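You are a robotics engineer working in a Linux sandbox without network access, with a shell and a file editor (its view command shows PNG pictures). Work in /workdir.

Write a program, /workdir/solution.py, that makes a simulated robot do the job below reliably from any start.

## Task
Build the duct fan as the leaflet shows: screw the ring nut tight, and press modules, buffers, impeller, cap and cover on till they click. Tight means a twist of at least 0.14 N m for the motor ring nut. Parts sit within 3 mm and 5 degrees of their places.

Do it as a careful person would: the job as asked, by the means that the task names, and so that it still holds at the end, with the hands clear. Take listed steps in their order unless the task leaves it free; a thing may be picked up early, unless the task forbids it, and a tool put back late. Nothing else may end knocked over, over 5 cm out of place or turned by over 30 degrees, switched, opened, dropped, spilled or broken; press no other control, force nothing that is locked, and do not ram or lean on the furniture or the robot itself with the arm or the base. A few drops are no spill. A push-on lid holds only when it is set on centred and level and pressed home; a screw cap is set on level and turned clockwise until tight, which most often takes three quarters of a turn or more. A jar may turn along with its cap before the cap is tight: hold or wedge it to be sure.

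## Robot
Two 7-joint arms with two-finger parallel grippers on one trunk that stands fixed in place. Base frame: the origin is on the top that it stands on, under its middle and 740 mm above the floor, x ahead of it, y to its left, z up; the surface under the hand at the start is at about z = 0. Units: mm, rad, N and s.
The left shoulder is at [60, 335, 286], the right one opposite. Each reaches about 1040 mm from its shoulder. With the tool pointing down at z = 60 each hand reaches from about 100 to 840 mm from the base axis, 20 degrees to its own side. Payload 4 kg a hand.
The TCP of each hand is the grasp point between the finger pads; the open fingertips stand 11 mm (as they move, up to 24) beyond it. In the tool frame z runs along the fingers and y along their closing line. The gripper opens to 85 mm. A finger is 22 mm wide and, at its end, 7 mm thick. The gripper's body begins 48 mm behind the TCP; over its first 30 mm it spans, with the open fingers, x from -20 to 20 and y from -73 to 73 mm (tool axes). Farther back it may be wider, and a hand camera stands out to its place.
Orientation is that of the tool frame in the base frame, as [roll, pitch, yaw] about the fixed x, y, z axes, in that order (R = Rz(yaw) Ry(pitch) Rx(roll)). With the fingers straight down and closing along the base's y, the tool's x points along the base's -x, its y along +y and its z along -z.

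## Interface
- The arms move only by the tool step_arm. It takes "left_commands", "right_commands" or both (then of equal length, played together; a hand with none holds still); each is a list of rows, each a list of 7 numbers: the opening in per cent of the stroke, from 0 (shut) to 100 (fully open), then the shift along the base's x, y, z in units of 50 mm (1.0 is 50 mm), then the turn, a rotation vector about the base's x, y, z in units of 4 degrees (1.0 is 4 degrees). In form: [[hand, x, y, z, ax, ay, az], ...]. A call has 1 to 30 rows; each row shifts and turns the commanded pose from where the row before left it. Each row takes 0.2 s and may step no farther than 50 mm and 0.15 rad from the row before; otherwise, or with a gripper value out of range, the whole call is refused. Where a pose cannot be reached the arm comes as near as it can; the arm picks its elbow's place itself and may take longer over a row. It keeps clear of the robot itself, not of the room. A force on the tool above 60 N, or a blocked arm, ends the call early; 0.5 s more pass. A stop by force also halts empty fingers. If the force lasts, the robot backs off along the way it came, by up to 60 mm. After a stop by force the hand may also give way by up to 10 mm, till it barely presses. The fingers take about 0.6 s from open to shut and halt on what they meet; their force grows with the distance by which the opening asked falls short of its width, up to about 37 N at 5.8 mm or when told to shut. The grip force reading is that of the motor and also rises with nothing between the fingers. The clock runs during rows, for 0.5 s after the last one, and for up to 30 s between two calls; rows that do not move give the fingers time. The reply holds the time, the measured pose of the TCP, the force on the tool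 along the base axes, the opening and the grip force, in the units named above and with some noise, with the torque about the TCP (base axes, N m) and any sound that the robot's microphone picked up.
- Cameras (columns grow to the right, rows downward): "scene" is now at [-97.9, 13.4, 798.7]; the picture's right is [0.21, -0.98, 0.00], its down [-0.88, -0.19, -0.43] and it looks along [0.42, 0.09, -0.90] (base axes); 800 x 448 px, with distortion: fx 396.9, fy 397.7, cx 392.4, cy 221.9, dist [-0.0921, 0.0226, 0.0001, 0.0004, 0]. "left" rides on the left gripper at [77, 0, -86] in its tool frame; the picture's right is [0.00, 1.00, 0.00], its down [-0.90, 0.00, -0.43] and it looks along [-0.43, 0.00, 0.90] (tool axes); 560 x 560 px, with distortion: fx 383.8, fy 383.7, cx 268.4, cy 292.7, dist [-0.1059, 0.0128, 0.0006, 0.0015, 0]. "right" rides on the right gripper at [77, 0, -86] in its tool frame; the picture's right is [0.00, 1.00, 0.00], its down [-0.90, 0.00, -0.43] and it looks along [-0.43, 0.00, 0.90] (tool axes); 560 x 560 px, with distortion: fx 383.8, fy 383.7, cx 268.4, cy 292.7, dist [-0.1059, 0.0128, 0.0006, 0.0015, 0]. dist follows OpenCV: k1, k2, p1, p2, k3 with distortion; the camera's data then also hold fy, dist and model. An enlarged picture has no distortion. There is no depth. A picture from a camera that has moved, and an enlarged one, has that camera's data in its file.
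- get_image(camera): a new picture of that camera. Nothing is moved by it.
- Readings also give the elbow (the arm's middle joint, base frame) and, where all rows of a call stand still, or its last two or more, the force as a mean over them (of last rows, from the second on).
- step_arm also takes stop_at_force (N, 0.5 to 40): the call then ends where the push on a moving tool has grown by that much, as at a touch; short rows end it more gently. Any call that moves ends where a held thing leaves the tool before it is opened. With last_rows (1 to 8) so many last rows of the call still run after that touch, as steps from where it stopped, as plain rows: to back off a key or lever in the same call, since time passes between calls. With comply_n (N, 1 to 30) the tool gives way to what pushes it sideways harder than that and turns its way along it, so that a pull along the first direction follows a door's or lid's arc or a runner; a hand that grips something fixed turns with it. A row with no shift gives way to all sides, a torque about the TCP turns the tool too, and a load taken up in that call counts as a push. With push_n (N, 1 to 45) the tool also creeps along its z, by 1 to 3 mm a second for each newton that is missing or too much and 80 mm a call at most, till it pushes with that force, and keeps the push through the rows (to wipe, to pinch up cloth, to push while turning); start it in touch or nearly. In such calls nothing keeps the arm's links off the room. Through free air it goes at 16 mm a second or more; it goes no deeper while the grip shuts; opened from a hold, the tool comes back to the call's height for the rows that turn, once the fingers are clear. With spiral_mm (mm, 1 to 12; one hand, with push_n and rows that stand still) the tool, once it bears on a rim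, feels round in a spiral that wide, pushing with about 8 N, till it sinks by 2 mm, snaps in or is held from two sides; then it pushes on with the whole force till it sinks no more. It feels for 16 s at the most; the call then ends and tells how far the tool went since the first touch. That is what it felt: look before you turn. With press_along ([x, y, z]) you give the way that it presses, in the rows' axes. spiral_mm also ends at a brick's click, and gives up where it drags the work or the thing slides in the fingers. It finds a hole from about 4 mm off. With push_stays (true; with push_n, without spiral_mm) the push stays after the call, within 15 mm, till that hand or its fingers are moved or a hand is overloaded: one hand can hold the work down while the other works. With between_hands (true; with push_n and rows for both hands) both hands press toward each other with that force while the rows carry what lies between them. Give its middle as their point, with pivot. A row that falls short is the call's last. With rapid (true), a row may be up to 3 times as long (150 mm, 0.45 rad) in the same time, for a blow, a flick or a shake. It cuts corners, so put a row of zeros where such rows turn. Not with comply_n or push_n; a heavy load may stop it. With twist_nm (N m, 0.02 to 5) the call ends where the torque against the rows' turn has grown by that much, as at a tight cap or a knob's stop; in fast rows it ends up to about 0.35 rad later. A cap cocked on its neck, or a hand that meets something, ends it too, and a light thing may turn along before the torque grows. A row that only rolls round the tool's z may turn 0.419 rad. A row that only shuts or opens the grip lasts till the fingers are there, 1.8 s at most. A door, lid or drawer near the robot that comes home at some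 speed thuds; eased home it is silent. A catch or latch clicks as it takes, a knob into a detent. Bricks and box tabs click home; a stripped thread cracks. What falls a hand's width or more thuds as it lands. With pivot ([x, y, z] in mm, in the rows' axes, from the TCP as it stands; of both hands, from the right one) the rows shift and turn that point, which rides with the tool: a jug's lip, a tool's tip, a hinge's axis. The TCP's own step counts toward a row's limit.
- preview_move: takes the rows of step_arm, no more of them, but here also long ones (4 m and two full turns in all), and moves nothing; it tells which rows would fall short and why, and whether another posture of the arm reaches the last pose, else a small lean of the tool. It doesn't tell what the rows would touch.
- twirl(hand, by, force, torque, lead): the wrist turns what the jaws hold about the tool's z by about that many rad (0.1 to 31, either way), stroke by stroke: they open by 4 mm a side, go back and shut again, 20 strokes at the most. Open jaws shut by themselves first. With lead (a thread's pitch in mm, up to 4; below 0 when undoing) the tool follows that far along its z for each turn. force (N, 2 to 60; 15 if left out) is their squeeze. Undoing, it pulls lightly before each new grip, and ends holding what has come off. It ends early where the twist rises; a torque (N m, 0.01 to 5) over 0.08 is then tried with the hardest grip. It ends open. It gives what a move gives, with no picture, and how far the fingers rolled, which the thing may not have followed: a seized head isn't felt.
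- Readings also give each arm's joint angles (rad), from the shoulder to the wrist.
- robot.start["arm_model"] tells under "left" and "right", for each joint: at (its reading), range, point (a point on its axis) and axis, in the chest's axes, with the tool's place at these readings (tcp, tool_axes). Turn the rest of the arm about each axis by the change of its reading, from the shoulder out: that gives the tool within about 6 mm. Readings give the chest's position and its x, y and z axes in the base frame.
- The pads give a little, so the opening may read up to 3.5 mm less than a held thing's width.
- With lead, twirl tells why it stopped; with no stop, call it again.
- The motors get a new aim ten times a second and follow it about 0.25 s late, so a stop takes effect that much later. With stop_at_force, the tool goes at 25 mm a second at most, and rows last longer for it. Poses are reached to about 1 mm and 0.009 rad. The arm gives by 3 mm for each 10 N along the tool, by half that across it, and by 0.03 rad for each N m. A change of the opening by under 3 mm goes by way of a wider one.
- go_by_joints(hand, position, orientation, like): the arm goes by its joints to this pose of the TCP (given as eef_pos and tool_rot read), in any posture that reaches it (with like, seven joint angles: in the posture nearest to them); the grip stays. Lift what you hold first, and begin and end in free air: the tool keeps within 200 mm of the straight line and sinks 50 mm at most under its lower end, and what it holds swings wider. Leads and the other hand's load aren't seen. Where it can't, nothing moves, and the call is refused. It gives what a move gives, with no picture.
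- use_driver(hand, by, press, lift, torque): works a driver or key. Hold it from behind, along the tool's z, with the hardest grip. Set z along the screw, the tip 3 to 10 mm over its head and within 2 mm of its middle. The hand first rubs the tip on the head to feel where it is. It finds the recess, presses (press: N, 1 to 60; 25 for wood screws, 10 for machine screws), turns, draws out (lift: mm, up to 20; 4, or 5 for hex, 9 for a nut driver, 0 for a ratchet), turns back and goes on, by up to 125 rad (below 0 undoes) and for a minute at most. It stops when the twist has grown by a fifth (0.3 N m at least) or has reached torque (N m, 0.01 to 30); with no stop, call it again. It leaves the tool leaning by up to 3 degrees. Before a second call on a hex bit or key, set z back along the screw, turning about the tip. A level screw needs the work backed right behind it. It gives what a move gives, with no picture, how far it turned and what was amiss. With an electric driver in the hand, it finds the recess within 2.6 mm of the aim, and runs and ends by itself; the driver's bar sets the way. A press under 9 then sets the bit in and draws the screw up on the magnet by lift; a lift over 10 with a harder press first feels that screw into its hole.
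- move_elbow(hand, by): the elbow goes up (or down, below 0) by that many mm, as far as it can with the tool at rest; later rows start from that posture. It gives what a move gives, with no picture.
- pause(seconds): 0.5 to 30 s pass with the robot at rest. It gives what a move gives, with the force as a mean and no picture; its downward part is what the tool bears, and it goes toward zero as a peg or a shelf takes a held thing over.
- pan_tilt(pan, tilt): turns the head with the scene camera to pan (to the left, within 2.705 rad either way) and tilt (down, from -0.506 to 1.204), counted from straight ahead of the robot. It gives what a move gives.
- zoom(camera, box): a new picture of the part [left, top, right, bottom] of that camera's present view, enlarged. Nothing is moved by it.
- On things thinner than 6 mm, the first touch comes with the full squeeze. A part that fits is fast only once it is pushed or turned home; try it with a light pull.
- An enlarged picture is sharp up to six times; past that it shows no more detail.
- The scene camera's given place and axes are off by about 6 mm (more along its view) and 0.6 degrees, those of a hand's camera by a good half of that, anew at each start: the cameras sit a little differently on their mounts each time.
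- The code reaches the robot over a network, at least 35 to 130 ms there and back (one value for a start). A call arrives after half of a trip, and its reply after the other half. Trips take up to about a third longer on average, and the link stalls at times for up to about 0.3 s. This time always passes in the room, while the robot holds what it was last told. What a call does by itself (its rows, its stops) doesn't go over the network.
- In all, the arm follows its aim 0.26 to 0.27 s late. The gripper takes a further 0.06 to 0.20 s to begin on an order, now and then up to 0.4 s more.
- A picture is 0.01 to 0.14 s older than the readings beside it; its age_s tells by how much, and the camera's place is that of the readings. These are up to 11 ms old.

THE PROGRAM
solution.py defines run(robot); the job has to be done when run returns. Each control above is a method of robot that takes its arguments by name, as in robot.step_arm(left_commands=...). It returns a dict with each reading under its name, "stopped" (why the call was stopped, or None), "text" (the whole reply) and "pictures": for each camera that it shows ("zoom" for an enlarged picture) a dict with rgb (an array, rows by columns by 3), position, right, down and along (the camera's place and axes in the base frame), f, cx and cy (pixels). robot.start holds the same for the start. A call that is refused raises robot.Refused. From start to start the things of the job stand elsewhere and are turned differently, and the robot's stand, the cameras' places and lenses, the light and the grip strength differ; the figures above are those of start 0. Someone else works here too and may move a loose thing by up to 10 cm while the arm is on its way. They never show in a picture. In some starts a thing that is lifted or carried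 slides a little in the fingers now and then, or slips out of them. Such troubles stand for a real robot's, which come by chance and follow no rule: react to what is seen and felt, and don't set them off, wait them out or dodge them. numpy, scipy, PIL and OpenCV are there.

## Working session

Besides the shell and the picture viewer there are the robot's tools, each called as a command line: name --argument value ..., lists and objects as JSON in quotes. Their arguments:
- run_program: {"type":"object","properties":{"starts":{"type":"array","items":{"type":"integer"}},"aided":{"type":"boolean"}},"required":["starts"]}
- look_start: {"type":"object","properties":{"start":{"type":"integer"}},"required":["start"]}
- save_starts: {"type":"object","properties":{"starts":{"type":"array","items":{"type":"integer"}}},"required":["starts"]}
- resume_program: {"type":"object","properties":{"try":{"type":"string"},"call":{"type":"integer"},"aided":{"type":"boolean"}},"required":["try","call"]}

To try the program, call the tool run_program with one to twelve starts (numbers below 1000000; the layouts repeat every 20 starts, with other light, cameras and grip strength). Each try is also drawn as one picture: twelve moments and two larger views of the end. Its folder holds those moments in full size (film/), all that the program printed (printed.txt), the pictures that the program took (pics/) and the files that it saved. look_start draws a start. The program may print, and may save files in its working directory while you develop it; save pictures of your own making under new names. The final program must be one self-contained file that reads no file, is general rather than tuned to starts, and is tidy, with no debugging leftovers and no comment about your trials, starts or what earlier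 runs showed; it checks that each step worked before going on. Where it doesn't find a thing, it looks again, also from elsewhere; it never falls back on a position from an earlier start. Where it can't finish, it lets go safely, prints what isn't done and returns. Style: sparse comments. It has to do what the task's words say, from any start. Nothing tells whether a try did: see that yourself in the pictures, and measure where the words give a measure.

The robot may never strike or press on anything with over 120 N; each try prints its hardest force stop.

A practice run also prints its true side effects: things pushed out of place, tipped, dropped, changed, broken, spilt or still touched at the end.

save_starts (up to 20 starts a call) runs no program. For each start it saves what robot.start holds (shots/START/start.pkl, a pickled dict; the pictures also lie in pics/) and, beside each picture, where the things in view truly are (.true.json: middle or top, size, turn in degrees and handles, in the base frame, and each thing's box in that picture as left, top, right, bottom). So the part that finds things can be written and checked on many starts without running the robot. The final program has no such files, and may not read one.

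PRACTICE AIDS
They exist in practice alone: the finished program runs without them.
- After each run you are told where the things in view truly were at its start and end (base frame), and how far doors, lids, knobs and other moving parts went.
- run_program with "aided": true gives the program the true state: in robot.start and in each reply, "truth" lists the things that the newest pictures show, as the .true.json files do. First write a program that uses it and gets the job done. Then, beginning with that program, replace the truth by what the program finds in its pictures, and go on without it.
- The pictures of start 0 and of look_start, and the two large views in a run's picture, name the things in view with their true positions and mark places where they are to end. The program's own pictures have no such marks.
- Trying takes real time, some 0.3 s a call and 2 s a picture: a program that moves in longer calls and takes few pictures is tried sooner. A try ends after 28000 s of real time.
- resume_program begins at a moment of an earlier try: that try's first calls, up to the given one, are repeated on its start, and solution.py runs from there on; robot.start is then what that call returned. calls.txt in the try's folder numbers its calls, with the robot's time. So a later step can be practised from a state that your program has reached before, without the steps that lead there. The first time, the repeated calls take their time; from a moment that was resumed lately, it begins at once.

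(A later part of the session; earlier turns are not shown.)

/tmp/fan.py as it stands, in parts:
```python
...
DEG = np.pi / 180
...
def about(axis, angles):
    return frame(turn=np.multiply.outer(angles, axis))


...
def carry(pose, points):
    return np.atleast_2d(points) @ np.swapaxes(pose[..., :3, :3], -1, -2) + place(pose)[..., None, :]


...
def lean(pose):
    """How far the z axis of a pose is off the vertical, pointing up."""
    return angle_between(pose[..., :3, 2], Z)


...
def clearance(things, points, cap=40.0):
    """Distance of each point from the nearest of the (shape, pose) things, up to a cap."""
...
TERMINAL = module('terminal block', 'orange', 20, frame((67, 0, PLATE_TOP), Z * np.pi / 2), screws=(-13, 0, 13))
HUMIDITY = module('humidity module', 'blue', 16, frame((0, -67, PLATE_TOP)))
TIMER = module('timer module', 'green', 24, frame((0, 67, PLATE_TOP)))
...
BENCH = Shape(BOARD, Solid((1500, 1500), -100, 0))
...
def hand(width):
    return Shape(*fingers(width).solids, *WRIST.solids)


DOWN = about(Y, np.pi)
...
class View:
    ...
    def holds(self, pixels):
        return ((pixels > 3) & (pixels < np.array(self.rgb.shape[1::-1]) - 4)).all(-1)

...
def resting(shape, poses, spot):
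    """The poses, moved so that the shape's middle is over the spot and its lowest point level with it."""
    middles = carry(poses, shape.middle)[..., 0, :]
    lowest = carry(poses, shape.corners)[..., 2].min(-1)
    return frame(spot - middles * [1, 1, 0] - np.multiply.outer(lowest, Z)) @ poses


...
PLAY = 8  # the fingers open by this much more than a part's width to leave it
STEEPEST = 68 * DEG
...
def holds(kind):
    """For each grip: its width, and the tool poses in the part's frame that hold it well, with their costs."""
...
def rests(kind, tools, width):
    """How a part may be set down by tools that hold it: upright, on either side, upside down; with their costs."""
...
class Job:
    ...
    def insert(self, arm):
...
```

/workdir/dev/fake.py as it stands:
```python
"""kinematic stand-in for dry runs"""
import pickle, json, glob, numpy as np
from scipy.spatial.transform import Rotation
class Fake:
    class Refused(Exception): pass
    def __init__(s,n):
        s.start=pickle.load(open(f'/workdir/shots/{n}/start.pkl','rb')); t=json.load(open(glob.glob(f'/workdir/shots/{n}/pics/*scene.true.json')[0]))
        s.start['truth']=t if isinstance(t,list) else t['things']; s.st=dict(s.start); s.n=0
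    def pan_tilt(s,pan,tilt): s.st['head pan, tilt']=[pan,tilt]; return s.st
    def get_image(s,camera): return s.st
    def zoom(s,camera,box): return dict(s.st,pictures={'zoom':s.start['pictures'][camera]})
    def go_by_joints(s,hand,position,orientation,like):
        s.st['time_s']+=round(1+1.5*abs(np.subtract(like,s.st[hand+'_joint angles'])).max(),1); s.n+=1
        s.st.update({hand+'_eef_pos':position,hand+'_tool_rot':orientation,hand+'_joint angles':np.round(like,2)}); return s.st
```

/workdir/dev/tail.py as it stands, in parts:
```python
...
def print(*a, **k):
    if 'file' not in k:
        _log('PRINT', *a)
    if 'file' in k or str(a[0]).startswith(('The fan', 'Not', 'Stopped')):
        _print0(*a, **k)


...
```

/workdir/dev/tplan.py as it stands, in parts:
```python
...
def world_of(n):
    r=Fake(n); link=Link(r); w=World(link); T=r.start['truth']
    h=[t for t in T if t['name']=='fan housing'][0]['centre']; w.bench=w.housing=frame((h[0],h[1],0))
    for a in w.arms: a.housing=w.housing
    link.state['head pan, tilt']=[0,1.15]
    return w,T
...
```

```bash
cd /workdir; cat src/e_world.py
```

```text
# ---------------------------------------------------------------- the workplace

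@dataclass(eq=False)
class Part:
    """Its pose is in the base frame while it lies loose, the tool's while it is held, the housing's once fitted."""
    kind: Kind
    pose: np.ndarray

    @property
    def middle(self):
        return carry(self.pose, self.kind.shape.middle)[0]


class World:
    """What is known of where things are, and the ways of finding out."""

    def __init__(self, link):
        self.link = link
        self.bench = self.housing = None
        self.loose, self.fitted = [], []
        self.last_seen = None
        self.head = Camera(link, 'scene')
        self.arms = [Arm(link, side, self) for side in ('left', 'right')]

    def other(self, arm):
        return self.arms[arm is self.arms[0]]

    def home(self, arm):
        """A resting pose out of the cameras' and the other arm's way, with the upper arm upright."""
        shoulder = arm.chain.shoulder * [1, 1, 0]
        aside = np.sign(shoulder[1]) * 420 + place(self.bench)[1]
        way = unit(np.array([330, aside, 0]) - shoulder)
        return frame(shoulder + 320 * way + 390 * Z, Z * (np.arctan2(way[1], way[0]) + np.pi)) @ DOWN

    @property
    def pan(self):
        return about(Z, self.link.state['head pan, tilt'][0])

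    def tall(self, arm):
        """What the links of the arm could meet, with the other arm parked."""
        other = self.other(arm)
        tool = place(self.home(other))
        columns = Shape(Solid(50, 0, 760, at=other.chain.shoulder[:2]), Solid(50, 0, 340, at=arm.chain.shoulder[:2]),
                        Solid(100, tool[2] - 30, 760, at=tool[:2]))
        return [(columns, np.eye(4)), (POLE, self.pan), (WALLS, self.bench), (LEAFLET, self.bench)]

    def assembly(self, housing):
        return [(HOUSING, housing)] + [(part.kind.shape, housing @ part.pose) for part in self.fitted]

    def scenery(self, without=()):
        """What stands on the table."""
        loose = [(part.kind.shape, part.pose) for part in self.loose if part not in without]
        return [(POLE_FOOT, self.pan), (CRADLE, self.bench), *self.assembly(self.housing), *loose]

    def obstacles(self, arm, without=()):
        return self.tall(arm) + [(BENCH, self.bench)] + self.scenery(without)

    def free_seats(self, kind):
        taken = [place(part.pose) for part in self.fitted if part.kind is kind]
        return [seat for seat in kind.seats if all(length(place(seat) - spot) > 5 for spot in taken)]

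    def missing(self, kind):
        return len(self.free_seats(kind)) - sum(part.kind is kind for part in self.loose)

    def lose(self, arm):
        self.last_seen, arm.load = place(arm.pose), None

    def turn_head(self, pan):
        """Gives the pose of the head's camera."""
        self.link.call('pan_tilt', pan=pan, tilt=1.15)
        return camera_pose(self.link.call('get_image', camera='scene')['pictures']['scene'])

    def call_on(self, arm, spot):
        """Takes the other arm, and the head's bracket if it is near the spot, out of the way."""
        self.other(arm).park()
        bearing = np.arctan2(spot[1], spot[0])
        pan = bearing - np.sign(bearing if abs(bearing) > 0.3 else -arm.chain.shoulder[1]) * np.pi / 2
        if length(spot[:2]) < 190 and abs(pan - self.link.state['head pan, tilt'][0]) > 0.3:
            arm.park()
            self.link.call('pan_tilt', pan=pan, tilt=1.15)

    def find_housing(self):
        for pan in 0.0, 0.4, -0.4:
            eye = self.turn_head(pan)
            rough = find_housing(self.head.zoom(eye, ball(330 * X, 450)))
            view = self.head.zoom(eye, ball(place(rough) + PLATE_TOP * Z, 135))
            found = search(HOUSING, products(rough, about(Z, np.array([-1.5, 0, 1.5]) * DEG)), [view], 12, 2, LEVEL, 1)[0]
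            if found.support > 0.35:
                self.bench = self.housing = level_with(view, found.pose)
                return eye
        raise Trouble('the housing is not found')

    def calibrate(self, arm):
        """Measures the hand camera's mount, and the housing as this arm has it."""
        plate = place(self.housing) + PLATE_TOP * Z
        self.call_on(arm, plate)
        views, sightings = [], []
        for distance, slant in 2 * [(420, (0, 0.3)), (330, (0.3, 0.6)), (400, (0.4, 0.7)), (210, (0, 0.6))]:
            arm.approach(plate, distance / 3.8, views, distance, 1.2, slant)
            views.append(arm.zoom(ball(plate, 110)))
            found = sight_housing(views[-1], self.housing)
            if found.support > 0.45:
                sightings.append((views[-1], found.pose))
            if len(sightings) == 4:
                arm.camera.correction, arm.housing = calibrate(sightings, self.housing)
                return
        raise Trouble('the housing is not seen clearly')

    def prepare(self):
        eye = self.find_housing()
        for arm in self.arms:
            self.calibrate(arm)
        centre = np.mean([place(arm.housing) for arm in self.arms], axis=0) * [1, 1, 0]
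        self.head.correction = inv(eye) @ frame(centre - place(self.bench)) @ eye
        self.bench = self.housing = frame(centre, rotation_of(self.arms[0].housing @ self.arms[1].housing) / 2)
        self.survey(ORDER)

    def screens(self):
        return self.scenery() + [(LEAFLET, self.bench)] + self.arms[0].body() + self.arms[1].body()

    def collect(self, views, doubted):
        """Adds the missing parts that the views show, and gives the map of what they leave unseen."""
        for view in views:
            view.screens = self.screens()
        survey = Survey(views, self.bench)
        unseen = survey.source < 0
        for kind in IMPELLER, TERMINAL, HUMIDITY, TIMER, CAP, COVER, RING, NUT, MOTOR, BUFFER:
            for _ in range(self.missing(kind)):
                pose = survey.find(kind, [part.middle for part in doubted if part.kind is kind])
                if pose is None:
                    break
                self.loose.append(Part(kind, pose))
                survey.strike_out(kind.shape, pose)
        return survey.grid, unseen | (survey.source < 0)

    def survey(self, wanted, doubted=()):
        """Finds the loose parts anew from the head; the hands look where it cannot till the wanted ones are there."""
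        for arm in self.arms:
            arm.park()
        eye = self.turn_head(0.0)
        far, aside = place(self.bench)[:2] + [350, 0]
        tiles = [np.array([(x, aside + left + y, 0) for x in span for y in (-230, 230)])
                 for span in ((-40, 310), (270, far)) for left in (-440, 0, 440)]
        earlier, self.loose = self.loose, []
        grid, unseen = self.collect([self.head.zoom(eye, tile) for tile in tiles], doubted)
        for part in earlier:
            if self.missing(part.kind) and all(length(part.middle - other.middle) > 25 for other in self.loose):
                self.loose.insert(0, part)
        likely = np.exp(-(length(grid - place(self.bench)) / 420) ** 2) * (grid[..., 0] > 20)
        if self.last_seen is not None:
            likely += 2 * np.exp(-(length((grid - self.last_seen)[..., :2]) / 150) ** 2)
        solid = [(LEAFLET, self.bench), *self.scenery(), self.arms[0].body()[0], self.arms[1].body()[0]]
        likely *= np.where(unseen, 1, 0.05) * (clearance(solid, grid, 5.0) > 4)
        likely *= length((grid - place(self.bench))[..., :2]) > 86
        for _ in range(10):
            if not any(map(self.missing, wanted)):
                return
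            spot = grid.reshape(-1, 3)[np.argmax(cv2.GaussianBlur(likely, (0, 0), 15) * (likely > 0))]
            likely *= np.where(length(grid - spot) < 40, 0.2, 1)
            try:
                view = self.with_nearer_arm(spot, lambda arm: arm.approach(spot, 45, (), 330).zoom(ball(spot, 200)))
            except Blocked:
                continue
            likely *= np.where(self.collect([view], doubted)[1], 1, 0.02)

    def with_nearer_arm(self, spot, action):
        def awkwardness(arm):
            far = length((spot - arm.chain.shoulder)[:2])
            return abs(far - 380) + 3 * max(150 - far, 0)

        first, second = sorted(self.arms, key=awkwardness)
        try:
            self.call_on(first, spot)
            return action(first)
        except Blocked:
            self.call_on(second, spot)
            return action(second)

    def look_at(self, part):
        return self.with_nearer_arm(part.middle, lambda arm: self.inspect(part, arm))

    def inspect(self, part, arm):
        """Measures the part's pose from close by; tells whether it is there."""
        kind, views, radius = part.kind, [], min(part.kind.shape.radius + 18, 125)
        pose = part.pose
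        for slant in (0, 0.6), (0, 0.6), (0.6, 1.0), (0.6, 1.0):
            middle = carry(pose, kind.shape.middle)[0]
            views.append(arm.approach(middle, radius, views, slant=slant).zoom(ball(middle, radius)))
            views[-1].screens += self.scenery([part])
            if len(views) % 2:
                continue
            under = np.r_[middle[:2], carry(pose, kind.shape.corners)[:, 2].min()]
            found = recognise(kind, under, views, 18, 0.6)[0]
            self.dbg = found, views  # DEV
            if found.support < 0.25:
                return False
            pose = found.pose
            if found.support > 0.48 and (lean(pose) < 25 * DEG or kind.reversible):
                break
        if found.support > 0.38:
            part.pose = self.settled(kind, pose)
        return found.support > 0.38

    def settled(self, kind, pose):
        """The pose, right way up if it may be, and exactly flat on the floor if it is nearly so."""
        shape = kind.shape
        if kind.reversible and lean(pose) > np.pi / 2:
            pose = pose @ turned_over(shape)
        if not kind.folds and lean(pose) > 3 * DEG:
            pose = pose @ about(Z, angle_about(pose[:3, 2], pose[:3, 1], np.cross(Z, pose[:3, 2])))
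        faces = np.vstack([pose[:3, :3].T, -pose[:3, :3].T])
        up = faces[np.argmax(faces[:, 2])]
        middle = carry(pose, shape.middle)[0]
        under = np.r_[middle[:2], floor_at(self.bench, middle[None])]
        flat = resting(shape, inv(pointing((0, 0, 0), up)) @ pose, under)
        near = angle_between(up, Z) < 3 * DEG and length(carry(flat, shape.middle)[0] - middle) < 3.5
        return flat if near else pose

    def measure_housing(self, arm, screens=()):
        """Refits the housing in a picture from where the hand is; tells whether that worked."""
        view = arm.zoom_on(HOUSING, arm.housing, 3)
        view.screens += [*self.assembly(arm.housing)[1:], *screens]
        found = search(HOUSING, arm.housing[None], [view], 3, 1, np.array([2, 2, 2, 0.001, 0.001, 0.01]), 0.4)[0]
        self.dbg = found, [view]  # DEV
        if found.support > 0.36 and found.evidence > 10:
            arm.housing = found.pose
            self.housing = frame(place(found.pose) * [1, 1, 0], rotation_of(found.pose) * Z)
            return True
        return False

    def remeasure(self, arm):
        self.call_on(arm, place(self.housing))
        arm.approach(place(self.housing) + PLATE_TOP * Z, 50, (), 190, slant=(0.2, 0.4))
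        self.measure_housing(arm)
```

```bash
cd /workdir; cat src/f_plan.py
```

```text
# ---------------------------------------------------------------- choosing how to hold and where to put

PLAY = 8  # the fingers open by this much more than a part's width to leave it
STEEPEST = 68 * DEG


@dataclass
class Grasp:
    arm: Arm
    pose: np.ndarray
    held: np.ndarray
    width: float
    opening: float
    cost: float


@lru_cache(None)
def holds(kind):
    """For each grip: its width, and the tool poses in the part's frame that hold it well, with their costs."""
    result = []
    tilts = np.r_[0, np.outer([8, 16, 24, 32, 45, 60, 75, 90, 105, 120, 135, 150, 165], [-1, 1]).ravel(), 180]
    for grip in kind.grip, *kind.spare_grips:
        end = tip(grip.width)
        slides = np.array([(aside, 0, deeper) for deeper in (0, -2, -4, -6, 2) for aside in (0, -3, 3, -6, 6)])
        poses = products(grip.turns[0], frame(grip.centre), about(Y, tilts * DEG), DOWN,
                         frame(slides + (grip.depth - end) * Z))
        pads = np.array([[(x, side * (grip.width / 2 - 0.7), end - z) for x in range(-10, 11, 2) for z in range(1, 26, 2)]
                         for side in (-1, 1)])
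        touch = np.min([(kind.shape.distance(carry(poses, pad)) < 0.2).sum(1) for pad in pads], axis=0)
        cost = 2 * np.maximum(1 - touch / touch[0], 0) + np.tile(0.08 * length(slides), len(tilts))
        good = (touch > 0.4 * touch[0]) & (gap(hand(grip.width + PLAY), poses, [(kind.shape, np.eye(4))]) > 1.5)
        cost += 0.5 * (grip is not kind.grip)
        turns = grip.turns @ inv(grip.turns[0])
        result.append((grip.width, products(turns, poses[good]), np.tile(cost[good], len(turns))))
    return result


def rests(kind, tools, width):
    """How a part may be set down by tools that hold it: upright, on either side, upside down; with their costs."""
    closing = unit(tools[:, :3, 1] * [1, 1, 0])
    turns = frame(turn=np.array([0, 0.5, -0.5, 1])[:, None, None] * np.pi * closing)
    lying = resting(kind.shape, turns, np.zeros(3))
    leans = lean(lying @ tools @ DOWN)
    possible = (leans < STEEPEST) & (carry(lying @ tools, hand(width).corners)[..., 2].min(-1) > 1.4)
    side = 8 if kind.may_lie else np.inf
    return lying, np.where(possible, np.array([0, side, side, 30])[:, None] + 1.5 * leans ** 2, np.inf)


def aligned(kind, held, width):
    """Whether the hand holds the part from straight above, as fitting it needs."""
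    return (width == kind.grip.width) & (lean(held @ DOWN) < 5 * DEG)


def crowding(room, least):
    return np.where(room > least, 0.25 * np.maximum(least + 9 - room, 0), np.inf)


def lift_for(poses, points, height=CLUTTER + 15):
    return np.maximum(height - carry(poses, points)[..., 2].min(-1), 30)


def seatings(arm, kind, held):
    """The part's possible poses in the housing, the tool poses for them, and their costs."""
    targets = products(arm.world.free_seats(kind), spins(kind.folds if kind.keyed else 24))
    poses = arm.housing @ targets @ inv(held)
    angles, cost = arm.assess(raised(poses, 75), poses)
    cost += 0.2 * arm.effort(angles)
    inward = (place(arm.housing) - place(poses)) * [1, 1, 0]
    cost -= dot(poses[:, :3, 0], inward) / 100
    things = arm.world.assembly(arm.housing) + arm.world.tall(arm)
    room = np.minimum(*(gap(hand(kind.grip.width + more), poses, things) for more in (0, PLAY)))
    return targets, poses, cost + crowding(room, -0.3) / 2


def best_grasp(world, part, avoid):
    """The grasp that leads to fitting the part soonest, if any. `avoid` holds the tool poses of failed ones."""
    kind, best = part.kind, None
    ways_up = [part.pose]
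    if kind.reversible and lean(part.pose) > 70 * DEG:
        ways_up.append(part.pose @ turned_over(kind.shape))
    for way_up, (width, tools, quality) in product(ways_up, holds(kind)):
        poses = way_up @ tools
        easy = (lean(poses @ DOWN) < STEEPEST) & (abs(poses[:, 2, 1]) < 0.5)
        for opening in width, width + PLAY:
            easy[easy] = clearance([(BENCH, world.bench)], carry(poses[easy], hand(opening).corners)).min(1) > 1.2
        if not easy.any():
            continue
        poses, held, base = poses[easy], inv(tools[easy]), quality[easy]
        base += 1.5 * lean(poses @ DOWN) ** 2 + 4 * abs(poses[:, 2, 1])
        relay = 6 + rests(kind, tools[easy], width)[1].min(0)
        for failed in avoid:
            base += 3 * np.exp(-(length(rotation_of(poses @ inv(failed))) / 0.5) ** 2)
        for arm in world.arms:
            angles, cost = arm.assess(raised(poses, lift_for(poses, hand(width).corners)), poses)
            cost += base + 0.3 * arm.effort(angles)
            cost += abs(length((part.middle - arm.chain.shoulder)[:2]) - 420) / 300
            direct = aligned(kind, held, width)
            fitting = seatings(arm, kind, held[np.where(direct, quality[easy], np.inf).argmin()])[2].min()
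            cost += np.where(direct, np.minimum(relay, fitting / 3), relay)
            order = np.argsort(cost)
            for batch in np.array_split(order, 1 + len(order) // 60):
                if not cost[batch[0]] < (best.cost if best else np.inf):
                    break
                for opening, penalty in (min(max(width + 16, 22), 85), 0), (width + PLAY, 1):
                    things = world.tall(arm) + world.scenery([part])
                    room = np.min([gap(hand(opening), raised(poses[batch], up), things) for up in (0, 25, 60)], axis=0)
                    own = gap(hand(opening), poses[batch], [(kind.shape, part.pose), (BENCH, world.bench)]) > 1
                    total = np.where(own, cost[batch] + crowding(room, 1.5) + penalty, np.inf)
                    index = batch[total.argmin()]
                    if total.min() < (best.cost if best else np.inf):
                        best = Grasp(arm, poses[index], held[index], width, opening, total.min())
    return best


def resting_places(arm):
    """Tool poses that set the load down on a free, flat spot, and their costs."""
    world, kind, held = arm.world, arm.load.kind, arm.load.pose
    lying, posture_cost = (a[:, 0] for a in rests(kind, inv(held)[None], arm.opening))
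    if np.isinf(posture_cost).all():
        posture_cost = lean(lying @ inv(held) @ DOWN)
    x, y = np.meshgrid(np.arange(100, 600, 25), place(world.bench)[1] + np.arange(-550, 551, 25))
    spots = np.c_[x.ravel(), y.ravel(), 0 * x.ravel()].astype(float)
    size = length(kind.shape.corners[:, :2]).max() if posture_cost.argmin() in (0, 3) else kind.shape.radius
    spots = spots[abs(outside(BOARD.size, *(carry(inv(world.bench), spots)[:, :2] - BOARD.at).T)) > size + 6]
    spots[:, 2] = floor_at(world.bench, spots)
    things = world.tall(arm) + world.scenery()
    room = clearance(things, spots + 8 * Z, size + 70) - size
    reach = length((spots - arm.chain.shoulder)[:, :2])
    spot_cost = np.where(room > 8, (70 - room) / 12, np.inf) + ((reach - 430) / 130) ** 2
    spot_cost += length(spots - place(arm.pose)) / 300 + 3 * (length(spots) < 230)
    best = np.argsort(spot_cost)[:20]
    poses = products(frame(spots[best]), spins(12), lying[posture_cost.argmin()] @ inv(held))
    angles, cost = arm.assess(raised(poses, lift_for(poses, arm.outline())), poses)
    cost += np.repeat(spot_cost[best], 12) + 0.3 * arm.effort(angles)
    return poses, cost + crowding(gap(hand(arm.opening + PLAY), poses, things), 8)
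```

```bash
cd /workdir; cat src/g_job.py
```

```text
# ---------------------------------------------------------------- the job

IN_FINGERS = np.array([3, 1, 0.05, 0.0005, 0.0005, 0.002])
SLID = np.array([10, 1, 10, 0.0005, 0.5, 0.005])
TWIST = 0.28  # N m, twice what counts as tight


class Job:
    def __init__(self, robot):
        self.link = Link(robot)
        self.world = World(self.link)

    def locate(self, kind):
        """A loose part of the kind, measured from close by."""
        world, doubted = self.world, []
        for attempt in range(5):
            if attempt or world.missing(kind):
                world.survey([kind], doubted)
            for part in [part for part in reversed(world.loose) if part.kind is kind][:1]:
                if world.look_at(part):
                    return part
                world.loose.remove(part)
                if attempt:
                    doubted.append(part)
                else:
                    world.last_seen = part.middle
        raise Missing(f'the {kind.name} is not found')

    def take(self, part, grasp):
        world, arm, shape = self.world, grasp.arm, part.kind.shape
        world.call_on(arm, part.middle)
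        arm.open(grasp.opening)
        tips = fingers(grasp.opening).corners
        arm.travel(raised(grasp.pose, lift_for(grasp.pose, tips)))
        close_by = lift_for(grasp.pose, tips, carry(part.pose, shape.corners)[:, 2].max() + 6)
        if not arm.feel(raised(grasp.pose, close_by), 5):
            raise Trouble('something is in the way')
        view = arm.zoom_on(shape, part.pose, 8)
        view.screens += world.scenery([part])
        found = fit(shape, part.pose, [view], np.geomspace(3, 0.8, 8), np.array([3, 3, 0.1, 0.002, 0.002, 0.05]))
        self.dbg = found, [view]  # DEV
        if found.support < 0.3:
            raise Trouble(f'the {part.kind.name} is no longer where it was')
        goal = found.pose @ inv(part.pose) @ grasp.pose
        part.pose = found.pose
        arm.glide(raised(goal, close_by))
        if not arm.feel(goal, 4) and length(arm.way_to(goal)[:3]) > 2.5:
            raise Trouble('the fingers met something on their way down')
        arm.open(0)
        held = frame(place(inv(arm.pose) @ raised(goal, place(arm.housing)[2])) * [1, 0, 1]) @ grasp.held
        if not grasp.width - 3 < arm.read('opening') < grasp.width + 4:
            arm.open(grasp.opening)
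            raise Trouble(f'the fingers did not close on the {part.kind.name}')
        world.loose.remove(part)
        arm.load = Part(part.kind, held)
        self.lift(arm)
        self.measure_load(arm)

    def lift(self, arm):
        """Takes the load up, but lets go of it if the housing would come along."""
        on_housing = carry(arm.pose @ arm.load.pose, arm.load.kind.shape.corners)[:, 2].min() > 50
        if on_housing and arm.load.kind is not MOTOR and not arm.feel(raised(arm.aim, 10), 3.2, 2):
            raise Trouble(f'the {self.release(arm).kind.name} sticks')
        arm.rise()

    def measure_load(self, arm):
        """Measures how the part sits in the fingers, where it may have slid."""
        load, shape = arm.load, arm.load.kind.shape
        view = arm.zoom_on(shape, arm.pose @ load.pose, 10)
        tool, expected = arm.pose, arm.pose @ load.pose
        found = fit(shape, expected, [view], np.geomspace(3, 0.8, 9), IN_FINGERS, tool)
        pads = tool @ frame((tip(arm.opening) - 6) * Z)
        tilts = np.arange(-6, 7) * 6 * DEG if found.support < 0.4 else 0
        starts = products(pads, frame(np.outer([0, -4, 4, 8], Z)), about(Y, tilts), inv(pads) @ expected)
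        slid = search(shape, starts, [view], 10, 4, SLID, 0.6, tool)[0]
        self.dbg4 = found, slid  # DEV
        moved = inv(found.pose) @ slid.pose
        differs = found.support < 0.4 or length(place(moved)) > 3 or length(rotation_of(moved)) > 2.5 * DEG
        if differs and slid.support > found.support + 0.04:
            found = slid
        self.dbg = found, [view]  # DEV
        if found.support < 0.3:
            raise Trouble(f'the {load.kind.name} is not seen in the fingers')
        load.pose = inv(tool) @ found.pose

    def release(self, arm):
        """Lets go, and gives the part as it then lies."""
        part = Part(arm.load.kind, arm.pose @ arm.load.pose)
        arm.load = None
        self.world.loose.append(part)
        arm.open(arm.opening + PLAY)
        return part

    def put_aside(self, arm):
        arm.rise()
        poses, cost = resting_places(arm)
        goal = poses[arm.first_way(raised(poses, lift_for(poses, arm.outline())), cost)]
        arm.feel(raised(goal, 8), 4)
        arm.feel(raised(goal, -8), 2.5, 1.5)
        self.release(arm)
        arm.rise()

    def aim(self, arm):
        """Brings the load to just above its seat, and gives its pose there in the housing."""
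        kind = arm.load.kind
        targets, poses, cost = seatings(arm, kind, arm.load.pose)
        seat_height = place(targets)[0, 2]
        target = targets[arm.first_way(raised(poses, max(kind.entry + 15, 128) - seat_height), cost)]

        def above(height):
            return raised(arm.housing @ target @ inv(arm.load.pose), kind.entry + height - seat_height)

        arm.feel(above(16), 4)
        self.measure_load(arm)
        if kind is not COVER:
            self.world.measure_housing(arm, [(kind.shape, arm.pose @ arm.load.pose)])
        if not aligned(kind, arm.load.pose, kind.grip.width) or np.isinf(seatings(arm, kind, arm.load.pose)[2]).all():
            raise Trouble(f'the {kind.name} has slid in the fingers')
        if not arm.feel(above(4), 4, 2):
            raise Trouble('something is in the way over the seat')
        return target

    def insert(self, arm):
        kind, link = arm.load.kind, self.link
        target = self.aim(arm)
        link.latched = False

        def missing():
            return place(arm.pose @ arm.load.pose)[2] - place(arm.housing @ target)[2]

        def is_in():
            return link.latched or missing() < (8.5 if kind is NUT else 3)

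        arm.feel(raised(arm.aim, -missing() - 3), 4, 1.5)
        if kind is NUT and not is_in():
            arm.rest(6, push_n=6)
        if not is_in():
            arm.rest(6, push_n=10, spiral_mm=3)
        if not is_in():
            self.lift(arm)
            raise Trouble(f'the {kind.name} does not go in')
        if kind is NUT:
            self.screw(arm)
        elif not link.latched:
            arm.rest(8, push_n=10 if kind.clicks else 5)
        felt_home = abs(missing()) < 2.5
        part = self.release(arm)
        seen_home = self.check_fit(arm, kind, target)
        for _ in range(2):
            if kind.clicks and seen_home and not link.latched:
                self.press(arm, kind, target)
                seen_home = self.check_fit(arm, kind, target)
        if not (kind is NUT or (link.latched if kind.clicks else felt_home and seen_home)):
            raise Trouble(f'the {kind.name} is not home')
        self.world.loose.remove(part)
        self.world.fitted.append(Part(kind, target))

    def press(self, arm, kind, target):
        """Presses a part home with the fingertips."""
        top = carry(arm.housing @ target, kind.shape.corners[:, 2].max() * Z)[0]
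        heading = frame(top + tip(10) * Z, Z * angle_about(Z, Y, arm.aim[:3, 1])) @ DOWN
        arm.open(10)
        arm.glide(raised(heading, 14))
        arm.feel(raised(heading, -4), 4, 2)
        for force in 15, 25, 40:
            if not self.link.latched:
                arm.rest(8, push_n=force)

    def screw(self, arm):
        """Turns the nut down till it twice resists with the full twist. One that jams or does not take is undone."""
        load, arm.load, total = arm.load, None, 0
        for _ in range(4):
            rolled, resisted = arm.twirl(25, torque=TWIST)
            total += rolled
            if resisted and rolled < 1 or total > 40:
                break
        if not (resisted and total > 13):
            arm.twirl(-min(total + 3, 31))
            if arm.read('opening') < NUT.grip.width + 4:
                arm.load = load
                self.lift(arm)
            else:
                self.world.loose.append(Part(NUT, arm.pose @ load.pose))
            raise Trouble('the ring nut does not get tight')
        arm.load = load

    def check_fit(self, arm, kind, target):
        """Rises from the part, and tells whether it is seen at its seat."""
        world = self.world
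        arm.rise(max(carry(target, kind.shape.corners)[:, 2].max() + 20, CLUTTER + 15))
        if kind is not COVER:
            world.measure_housing(arm, [(kind.shape, arm.housing @ target)])
        seat = arm.housing @ target
        view = arm.zoom_on(kind.shape, seat, 8)
        view.screens += world.assembly(arm.housing)
        yaws = spins(1) if kind.keyed or not kind.folds else spins(6, 2 * np.pi / kind.folds)
        found = search(kind.shape, seat @ yaws, [view], 4, 2, np.array([0.3, 0.3, 4, 0.02, 0.02, 0.3]), 0.6)[0]
        self.dbg = found, [view]  # DEV
        self.dbg3 = place(inv(seat) @ found.pose), lean(inv(seat) @ found.pose)  # DEV
        return found.support > 0.3 and length(place(found.pose) - place(seat)) < 6 and lean(found.pose) < 4 * DEG

    def recover(self):
        """Leaves both hands empty and in free air."""
        for arm in self.world.arms:
            if arm.load:
                self.put_aside(arm)
            arm.rise()

    def choose(self, kind, failed):
        """A part of the kind and a grasp for it; where there is no room for that, its nearest neighbour."""
        world = self.world
        part = self.locate(kind)
        grasp = best_grasp(world, part, failed)
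        if grasp is None:
            world.loose.sort(key=lambda other: length(other.middle - part.middle))
            if len(world.loose) > 1 and world.loose[1].kind.shape.radius + 110 > length(world.loose[1].middle - part.middle):
                part = world.loose[1]
                grasp = best_grasp(world, part, failed) if world.look_at(part) else None
        if grasp is None:
            raise Trouble(f'there is no way to take hold of the {kind.name}')
        return part, grasp

    def fit_one(self, kind):
        failed = []
        for _ in range(10):
            try:
                self.recover()
                part, grasp = self.choose(kind, failed)
                if kind is COVER:
                    self.world.remeasure(grasp.arm)
                failed.append(grasp.pose)
                self.take(part, grasp)
                failed.pop()
                if part.kind is kind and aligned(kind, grasp.arm.load.pose, grasp.width):
                    self.insert(grasp.arm)
                    return
            except Missing:
                raise
            except (Trouble, ValueError) as trouble:
                print(f'Trying again: {trouble}.')
        raise Trouble(f'the {kind.name} could not be fitted')

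    def build(self):
        self.world.prepare()
        for kind in ORDER:
            while self.world.free_seats(kind):
                self.fit_one(kind)

    def withdraw(self):
        """Sets down what is held and takes the hands away."""
        for _ in range(3 * (self.world.bench is not None)):
            try:
                self.recover()
                for arm in self.world.arms:
                    arm.park()
                return
            except Trouble as trouble:
                print(f'While withdrawing: {trouble}.')


def run(robot):
    job = Job(robot)
    try:
        job.build()
    except (Trouble, ValueError) as trouble:
        print(f'Stopped: {trouble}.')
    job.withdraw()
    undone = [kind.name for kind in ORDER if job.world.free_seats(kind)]
    print('Not fitted: ' + ', '.join(undone) if undone else 'The fan is built.')
```

```bash
cd /workdir; cat dev/tail.py; cat dev/tplan.py; cat dev/lib.py; cat dev/build.sh dev/show.sh dev/ev.sh
```

```text
# ======================================================================== DEV TAIL
import time as _time, traceback as _tb, pickle as _pickle, os as _os
np.set_printoptions(precision=2, suppress=True, linewidth=200)
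_LOG = open('log.txt', 'w')
_S = dict(n=0, link=None, pic=0, truth={}, t0=_time.process_time(), job=None)
_NAMES = {'motor': 'fan motor', 'ring nut': 'motor ring nut', 'impeller': 'fan impeller', 'cover': 'fan grille cover'}
KEEP = True
LIMIT = 2000


def _log(*a):
    t = _S['link'].state['time_s'] if _S['link'] else 0
    print(f"[{_S['n']:4d} t={t:6.1f} cpu={_time.process_time() - _S['t0']:5.0f}]", *a, file=_LOG, flush=True)


_fit0 = fit


def fit(shape, pose, views, *a, **k):
    r = _fit0(shape, pose, views, *a, **k)
    r.dbg = [getattr(v, 'dbg', ([], [])) for v in views]
    return r


def _draw(v):
    im = v.rgb.copy()
    for p, w in zip(*getattr(v, 'dbg', ([], []))[:2]):
        cv2.circle(im, (int(p[0] * 16), int(p[1] * 16)), 24, (255 - int(255 * w), int(255 * w), 0), -1, cv2.LINE_AA, 4)
    return im


def _save(tag, views, extra=None):
    _S['pic'] += 1
    name = f"d{_S['pic']:03d}_{tag.replace(' ', '_')}"
    cv2.imwrite(name + '.jpg', np.hstack([_draw(v) for v in views])[..., ::-1], [cv2.IMWRITE_JPEG_QUALITY, 80])
    if KEEP:
        _S.setdefault('kept', {})[name] = dict(extra=extra, truth=_S['truth'].get('all'), views=[
            dict(rgb=cv2.imencode('.jpg', v.rgb, [cv2.IMWRITE_JPEG_QUALITY, 95])[1], pose=v.pose, f=v.f, centre=v.centre,
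                 screens=[([tuple(s.__dict__.values()) for s in sh.solids], p) for sh, p in v.screens]) for v in views])
    return name


def _truth(kind, pose):
    name = _NAMES.get(kind.name, kind.name)
    mid = carry(pose, kind.shape.middle)[0]
    c = [t for t in _S['truth'].get('all') or [] if t['name'].startswith(name) and 'centre' in t]
    if not c:
        return f'mid {mid} lean {lean(pose) / DEG:.0f} (no truth)'
    t = min(c, key=lambda t: length(np.array(t['centre']) - mid))
    return f"mid {mid} lean {lean(pose) / DEG:.1f} err {mid - t['centre']} true tilt {t.get('tilt')}"


_call0 = Link.call


def _call(self, name, **a):
    _S['link'] = self
    _S['n'] += 1
    short = {k: v for k, v in a.items() if not k.endswith('commands') and k not in ('like', 'orientation')}
    side = a.get('hand') or next((k[:-9] for k in a if k.endswith('commands')), None)
    if name == 'step_arm':
        rows = np.array(a[side + '_commands'])
        short['rows'] = f"{len(rows)} open {rows[-1, 0] * .85:.0f} d {rows[:, 1:4].sum(0) * 50} r {rows[:, 4:].sum(0) * 4}"
    if 'position' in short:
        short['position'] = str(np.round(short['position']))
    try:
        r = _call0(self, name, **a)
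    except Trouble as e:
        _log('   REFUSED', name, short, e)
        raise
    if r.get('truth'):
        _S['truth']['all'] = r['truth']
    notes = [l for l in r['text'].splitlines() if not l.startswith(('left_', 'right_', 'time_s', 'chest', 'head', 'stopped in', 'hardest press', 'stops so far', 'stopped:')) and 'joints allow' not in l]
    if self.state['time_s'] > LIMIT:
        raise KeyError('out of time')
    if side:
        _log('   ', name, side, short, '-> pos', np.array(r[side + '_eef_pos']), 'F', np.array(r[side + '_force']), 'Tz', r[side + '_ft_torque'][2],
             'open', r[side + '_opening'], 'q3/7', r[side + '_joint angles'][2], r[side + '_joint angles'][6], 'STOP ' + str(r['stopped']).replace('stopped in row', '').replace('the force on the tool changed by as much as was asked', 'touch').split('; the commanded')[0] if r['stopped'] else '', ' | '.join(notes)[:300])
    else:
        _log('   ', name, short)
    return r


Link.call = _call


def _wrap(cls, name, after=None, before=None):
    f = getattr(cls, name)

    def g(self, *a, **k):
        _log(name.upper(), before(self, *a) if before else '')
        self.dbg = None
        try:
            r = f(self, *a, **k)
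        except Trouble as e:
            _log(name, 'TROUBLE', e)
            if after and getattr(self, 'dbg', None):
                try:
                    after(self, None, *a)
                except Exception:
                    pass
            raise
        if after:
            after(self, r, *a)
        return r
    setattr(cls, name, g)


def _fit(self, tag, extra=None):
    found, views = self.dbg
    for v, d in zip(views, found.dbg):
        v.dbg = d
    return f"sup {found.support:.2f} ev {found.evidence:.0f} {_save(tag, views, (found.pose, extra))}"


_wrap(World, 'find_housing', lambda s, r: _log('housing', place(s.housing)))
_wrap(World, 'calibrate', lambda s, r, arm: _log('calibrated', arm.side, place(arm.housing), rotation_of(arm.housing) / DEG, place(arm.camera.correction), rotation_of(arm.camera.correction) / DEG))
_wrap(World, 'survey', lambda s, r, *a: [_log('  loose', p.kind.name, _truth(p.kind, p.pose)) for p in s.loose], lambda s, w, *a: [k.name for k in w])
_wrap(World, 'inspect', lambda s, r, part, arm: _log('= inspected', r, arm.side, part.kind.name, _fit(s, 'inspect ' + part.kind.name), _truth(part.kind, part.pose)), lambda s, p, arm: p.kind.name)
_wrap(World, 'measure_housing', lambda s, r, arm, *a: _log('= housing', r, arm.side, _fit(s, 'housing'), place(s.dbg[0].pose), rotation_of(s.dbg[0].pose) / DEG, [t['centre'] for t in _S['truth'].get('all') or [] if t['name'] == 'fan housing']))
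_wrap(Job, 'take', None, lambda s, part, g: f'{part.kind.name} {g.arm.side} cost {g.cost:.1f} width {g.width} opening {g.opening} tool lean {lean(g.pose @ DOWN) / DEG:.0f} held lean {lean(g.held @ DOWN) / DEG:.0f} {place(g.held)}')
_wrap(Job, 'measure_load', lambda s, r, arm: _log('= load', arm.load.kind.name, _fit(s, 'load ' + arm.load.kind.name, arm.pose), 'in tool', place(arm.load.pose), f'{lean(arm.load.pose @ DOWN) / DEG:.1f}', f'alt {s.dbg4[0].support:.2f}/{s.dbg4[1].support:.2f}', place(inv(arm.pose) @ s.dbg4[1].pose) - place(inv(arm.pose) @ s.dbg4[0].pose), f'{lean(inv(s.dbg4[0].pose) @ s.dbg4[1].pose) / DEG:.1f}', _truth(arm.load.kind, arm.pose @ arm.load.pose)))
_wrap(Job, 'check_fit', lambda s, r, arm, kind, target: _log('= check', kind.name, 'seen', r, 'latched', s.link.latched, _fit(s, 'check ' + kind.name), s.dbg3[0], f'{s.dbg3[1] / DEG:.1f}', _truth(kind, s.dbg[0].pose)))
for _n in 'put_aside', 'aim', 'insert', 'press', 'screw':
    _wrap(Job, _n)
_wrap(Job, 'fit_one', None, lambda s, kind: '=' * 30 + ' ' + kind.name)
_wrap(Arm, 'park', None, lambda s: s.side) if 0 else 0
_best0 = best_grasp


def best_grasp(*a, **k):
    t = _time.process_time()
    r = _best0(*a, **k)
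    _log(f'best_grasp {_time.process_time() - t:.1f} s')
    return r


_print0 = print


def print(*a, **k):
    if 'file' not in k:
        _log('PRINT', *a)
    if 'file' in k or str(a[0]).startswith(('The fan', 'Not', 'Stopped')):
        _print0(*a, **k)


_run0 = run


def run(robot):
    try:
        _run0(robot)
    except Exception:
        _log(_tb.format_exc())
        _print0(_tb.format_exc()[-200:])
    finally:
        if KEEP:
            _pickle.dump(_S.get('kept'), open('kept.pkl', 'wb'))
    _print0(f"calls {_S['n']} pics {_S['pic']} cpu {_time.process_time() - _S['t0']:.0f}")
import sys; sys.path.insert(0,'/workdir/dev')
from lib import *
from fake import Fake
N={'motor': 'fan motor', 'ring nut': 'motor ring nut', 'impeller': 'fan impeller', 'cover': 'fan grille cover'}
def world_of(n):
    r=Fake(n); link=Link(r); w=World(link); T=r.start['truth']
    h=[t for t in T if t['name']=='fan housing'][0]['centre']; w.bench=w.housing=frame((h[0],h[1],0))
    for a in w.arms: a.housing=w.housing
    link.state['head pan, tilt']=[0,1.15]
    return w,T
if __name__=='__main__':
  for n in map(int,sys.argv[1:]):
    w,T=world_of(n); out=[]
    for arm in w.arms:
        held=frame((0,0,23))@DOWN
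        tg,poses,cost=seatings(arm,NUT,held); i=cost.argmin()
        q=arm.chain.follow(arm.chain.inverse(raised(poses[i:i+1],75))[0],poses[i:i+1])[0]
        rooms=[]
        for sg in -1,1:
            qq=q
            for k in range(1,5): qq=arm.chain.follow(qq,poses[i:i+1]@about(Z,sg*k*0.45))[0]
            P=arm.chain.forward(qq)[1][0]
            rooms.append((round(float(arm.room_for_links(qq)[0])),round(float(clearance([(WALLS,w.bench),(LEAFLET,w.bench)],P[3:4],400.)[0])),round(qq[0,2],2)))
        out.append(f'{arm.side} cost {cost.min():.1f} {rooms}')
    print(n,place(w.bench),*out)
import sys,glob,pickle,time,json,os
import numpy as np, cv2
from PIL import Image
np.set_printoptions(precision=2,suppress=True,linewidth=170)
src=''.join(open(f).read() for f in sorted(glob.glob('/workdir/src/[a-z]_*.py')))
open('/tmp/fan.py','w').write(src) if not os.path.exists('/tmp/fan.py') or open('/tmp/fan.py').read()!=src else 0
sys.path.insert(0,'/tmp')
import fan
from fan import *
def rgb(p): return cv2.imdecode(p['rgb'],1)
def unpack(p,corr=np.eye(4),width=85.):
    v=View(rgb(p),p['nominal']@corr,p['f'],p['centre'])
    if p.get('tool') is not None: v.screens=[(fingers(width),p['tool'])]
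    return v
def sheet(ims,cols,size=280,out='/workdir/pics/m1.png',labels=None):
    h=int(round(size*ims[0].shape[0]/ims[0].shape[1]))
    ims=[cv2.resize(i if i.ndim==3 else np.dstack([i]*3),(size,h),interpolation=cv2.INTER_AREA) for i in ims]
    for i,l in zip(ims,labels or []): cv2.putText(i,str(l),(2,12),0,0.42,(255,255,0),1,cv2.LINE_AA)
    while len(ims)%cols: ims.append(ims[0]*0)
    Image.fromarray(np.vstack([np.hstack(ims[i:i+cols]) for i in range(0,len(ims),cols)])).save(out)
def data(n): return pickle.load(open(sorted(glob.glob(f'/workdir/runs/*_start{n}/data.pkl'))[-1],'rb'))
KINDS={k.name:k for k in ORDER}

def draw(v):
    im=v.rgb.copy()
    for p,w in zip(*getattr(v,'dbg',([],[]))[:2]): cv2.circle(im,(int(p[0]*16),int(p[1]*16)),32,(255-int(255*w),int(255*w),0),-1,cv2.LINE_AA,4)
    return im
def housing_of(d): return frame((*[t for t in d['truth'] if t['name']=='fan housing'][0]['centre'][:2],0))
def kept(run): return pickle.load(open(glob.glob(f'/workdir/runs/{run}*/kept.pkl')[0],'rb'))
def kview(k):
    v=View(cv2.imdecode(k['rgb'],1),k['pose'],k['f'],k['centre'])
    v.screens=[(Shape(*[Solid(*s) for s in ss]),p) for ss,p in k['screens']]
    return v
def kind_of(name): return next(k for k in ORDER if name.endswith(k.name.replace(' ','_')))
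def over(v,shape,pose):
    fit(shape,pose,[v],[0.7],np.full(6,1e-5)); return draw(v)
#!/bin/bash
cd /workdir
if [ "$1" = final ]; then cat src/[a-z]_*.py | grep -v '# DEV$' > solution.py; else cat src/[a-z]_*.py dev/tail.py > solution.py; fi
python3 -m pyflakes solution.py 2>/dev/null | head; python3 -c "import ast;ast.parse(open('solution.py').read())"
#!/bin/bash
# show.sh rundir from to : compact call log
awk -v a=$2 -v b=$3 '{n=substr($0,2,4)+0} n>=a&&n<=b' $1/log.txt | grep -v -E '\] +zoom |MEASURE_|\] AIM|\] INSERT|CHECK_FIT|\] INSPECT' | sed -e 's/^\[ *//' -e 's/cpu= *[0-9]*\]//' -e "s/'rows': //" -e "s/[{}']//g" -e 's/step_arm //' -e 's/r \[-*0\. *-*0\. *-*0\. *\]//' -e 's/true tilt/tt/' -e 's/[a-z]* joints allow[^]]*]//' -e 's/stopped in row \([0-9]*\) ([a-z]* hand): the force on the tool changed by as much as was asked[^|]*/touch@\1 /' -e 's/  */ /g' -e 's/hand: [a-z]*, position: //' | cut -c1-${4:-260}
#!/bin/bash
# ev.sh rundir from to width: events only
dev/show.sh $1 ${2:-0} ${3:-9999} 400 | grep -E 'PRINT|leant|fingers rolled|TAKE|PUT_ASIDE|SURVEY|REFUSED|= inspected|= load|= check|heard|PRESS|housing False|Error|spiral' | sed -e 's/ d[0-9][0-9][0-9]_[a-z_]*/&@/' -e 's/_[a-z_]*@//' -e 's/t= *[0-9.]* //' -e 's/ ev -*[0-9]*//' -e 's/push_n: 10, spiral_mm: 3, 6 open 0 d \[0. 0. 0.\]/SPIRAL/' -e 's/(\(left\|right\) hand): it sank and bears again, or is held from two sides//' -e 's/the [a-z]* tool went since the first touch://' -e 's/ Tz [-0-9.]* open [0-9.]* q3.7 [-0-9.]* [-0-9.]*//' | cut -c1-${4:-190}
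```

View /workdir/start0/pics/000_scene.png

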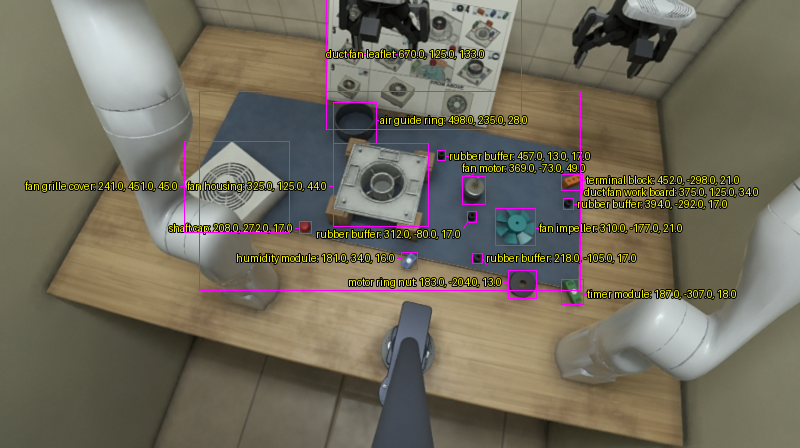

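```bash
cd /workdir; export OMP_NUM_THREADS=1; dev/ev.sh runs/024_start41 0 9999 220 | tail -32; cat > /tmp/t1.py <<'E'
import sys; sys.path.insert(0,'/workdir/dev')
from tplan import *
w,T=world_of(1)
for kind in TIMER,HUMIDITY,TERMINAL:
  for ax in X,Y:
    pose=resting(kind.shape,about(ax,np.pi/2),np.array([400,-100,9.]))
    for width,tools,q in holds(kind):
        poses=pose@tools
        easy=(lean(poses@DOWN)<STEEPEST)&(abs(poses[:,2,1])<0.5)
        n0=easy.sum()
        for o in width,width+PLAY:
            if easy.any(): easy[easy]=clearance([(BENCH,w.bench)],carry(poses[easy],hand(o).corners)).min(1)>1.2
        if not easy.any(): print(kind.name,ax,width,n0,'none'); continue
        c=rests(kind,tools[easy],width)[1]
        ok=np.isfinite(c[0])
        print(kind.name,ax,width,n0,easy.sum(),'upright rest',ok.sum(),sorted(set(zip((lean(poses[easy][ok]@DOWN)/DEG).round().tolist(),np.sign(poses[easy][ok][:,2,0]).tolist()))),q[easy][ok].min() if ok.any() else None)
E
timeout 300 python3 /tmp/t1.py
```

```text
224 = load timer module sup 0.73 d032 in tool [ 9.27 0.4 16.59] 92.8 alt 0.62/0.73 [-0.72 -0.11 0.32] 2.8 mid [ 150.1 -175.52 122.55] lean 92.4 err [-1.9 -0.52 -1.45] tt 90
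224 PUT_ASIDE 
237 = inspected True left timer module sup 0.61 d033 mid [ 152.8 -174.83 8.75] lean 90.0 err [-0.2 0.17 -0.25] tt 90
237 TAKE timer module left cost 15.2 width 48 opening 64 tool lean 0 held lean 90 [11. -0. 15.11]
246 = load timer module sup 0.65 d034 in tool [10.14 0.54 15.86] 90.0 alt 0.65/0.74 [-0.7 -0.1 0.33] 2.4 mid [ 151.25 -175.58 123.67] lean 90.0 err [-0.75 -0.58 -0.33] tt 90
246 PUT_ASIDE 
259 = inspected True left timer module sup 0.64 d035 mid [ 151.52 -174.61 8.75] lean 90.0 err [ 0.52 0.39 -0.25] tt 90
259 TAKE timer module left cost 15.5 width 48 opening 64 tool lean 0 held lean 90 [11. -0. 15.11]
268 = load timer module sup 0.84 d036 in tool [ 8.39 0.47 16.79] 93.1 alt 0.63/0.84 [-0.84 -0.18 0.43] 3.1 mid [ 149.41 -176.64 122.88] lean 92.9 err [-1.59 -0.64 -2.12] tt 90
268 PUT_ASIDE 
281 = inspected True left timer module sup 0.64 d037 mid [ 152.22 -174.83 8.75] lean 90.0 err [ 0.22 0.17 -0.25] tt 90
281 TAKE timer module left cost 15.5 width 48 opening 64 tool lean 0 held lean 90 [11. -0. 15.11]
290 = load timer module sup 0.74 d038 in tool [ 9.14 0.4 16.4 ] 92.9 alt 0.67/0.74 [-0.74 -0.15 0.34] 2.9 mid [ 150.17 -174.99 122.15] lean 92.5 err [-1.83 0.01 -0.85] tt 90
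290 PUT_ASIDE 
303 = inspected True left timer module sup 0.63 d039 mid [ 153.04 -175.12 8.75] lean 90.0 err [ 0.04 -0.12 -0.25] tt 90
303 TAKE timer module left cost 15.1 width 48 opening 64 tool lean 0 held lean 90 [11. -0. 15.11]
312 = load timer module sup 0.81 d040 in tool [ 8.68 0.47 17.16] 92.9 alt 0.66/0.81 [-0.73 -0.15 0.3 ] 2.9 mid [ 150.77 -175.5 123.55] lean 92.7 err [-2.23 -0.5 -1.45] tt 90
312 PUT_ASIDE 
325 = inspected True left timer module sup 0.58 d041 mid [ 152.46 -174.65 8.75] lean 90.0 err [ 0.46 0.35 -0.25] tt 90
325 TAKE timer module left cost 15.5 width 48 opening 64 tool lean 0 held lean 90 [11. -0. 15.11]
334 = load timer module sup 0.74 d042 in tool [ 9.88 0.42 16.38] 92.7 alt 0.64/0.74 [-0.83 -0.17 0.52] 2.7 mid [ 149.86 -174.42 125.01] lean 92.3 err [-2.14 -0.42 -1.99] tt 90
334 PUT_ASIDE 
347 = inspected True left timer module sup 0.60 d043 mid [ 152.77 -175.48 8.75] lean 90.0 err [ 0.77 -0.48 -0.25] tt 90
347 TAKE timer module left cost 15.5 width 48 opening 64 tool lean 0 held lean 90 [11. -0. 15.11]
356 = load timer module sup 0.74 d044 in tool [ 9.74 0.32 16.86] 92.6 alt 0.63/0.74 [-1.03 -0.24 0.8 ] 2.6 mid [ 150.91 -175.59 123.46] lean 92.4 err [-2.09 0.41 -1.54] tt 90
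356 PUT_ASIDE 
369 = inspected True left timer module sup 0.56 d045 mid [ 152.24 -175.81 8.75] lean 90.0 err [ 0.24 0.19 -0.25] tt 90
369 TAKE timer module left cost 15.5 width 48 opening 64 tool lean 0 held lean 90 [11. -0. 15.11]
378 = load timer module sup 0.64 d046 in tool [11. 0.53 15.56] 90.0 alt 0.64/0.70 [-0.59 -0.05 0.25] 2.5 mid [ 151.75 -176.41 125.3 ] lean 89.7 err [-1.25 -0.41 -0.7 ] tt 90
378 PRINT Stopped: the timer module could not be fitted.
378 PUT_ASIDE 
384 PRINT Not fitted: timer module, rubber buffer, impeller, shaft cap, air guide ring, cover
timer module [1. 0. 0.] 18 0 none
timer module [1. 0. 0.] 18 0 none
timer module [1. 0. 0.] 48 482 222 upright rest 18 [(30.0, -1.0), (45.0, -1.0), (45.0, 1.0), (58.0, 1.0), (66.0, 1.0)] 1.5144444444444445
timer module [0. 1. 0.] 18 496 424 upright rest 107 [(30.0, -1.0), (45.0, -1.0), (45.0, 1.0), (58.0, -1.0), (58.0, 1.0), (66.0, 1.0)] 0.0
timer module [0. 1. 0.] 18 500 426 upright rest 78 [(30.0, -1.0), (45.0, -1.0), (45.0, 1.0), (58.0, -1.0), (58.0, 1.0), (66.0, 1.0)] 0.5
timer module [0. 1. 0.] 48 0 none
humidity module [1. 0. 0.] 18 0 none
humidity module [1. 0. 0.] 18 0 none
humidity module [1. 0. 0.] 32 482 222 upright rest 18 [(30.0, -1.0), (45.0, -1.0), (45.0, 1.0), (58.0, 1.0), (66.0, 1.0)] 1.5144444444444445
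humidity module [0. 1. 0.] 18 496 394 upright rest 89 [(30.0, -1.0), (45.0, -1.0), (45.0, 1.0), (58.0, 1.0), (66.0, 1.0)] 0.0
humidity module [0. 1. 0.] 18 500 402 upright rest 63 [(30.0, -1.0), (45.0, -1.0), (45.0, 1.0), (58.0, 1.0), (66.0, 1.0)] 0.5
humidity module [0. 1. 0.] 32 0 none
terminal block [1. 0. 0.] 18 0 none
terminal block [1. 0. 0.] 18 0 none
terminal block [1. 0. 0.] 40 482 222 upright rest 18 [(30.0, -1.0), (45.0, -1.0), (45.0, 1.0), (58.0, 1.0), (66.0, 1.0)] 1.5144444444444445
terminal block [0. 1. 0.] 18 496 423 upright rest 106 [(30.0, -1.0), (45.0, -1.0), (45.0, 1.0), (58.0, 1.0), (66.0, 1.0)] 0.0
terminal block [0. 1. 0.] 18 500 425 upright rest 77 [(30.0, -1.0), (45.0, -1.0), (45.0, 1.0), (58.0, 1.0), (66.0, 1.0)] 0.5
terminal block [0. 1. 0.] 40 0 none
```

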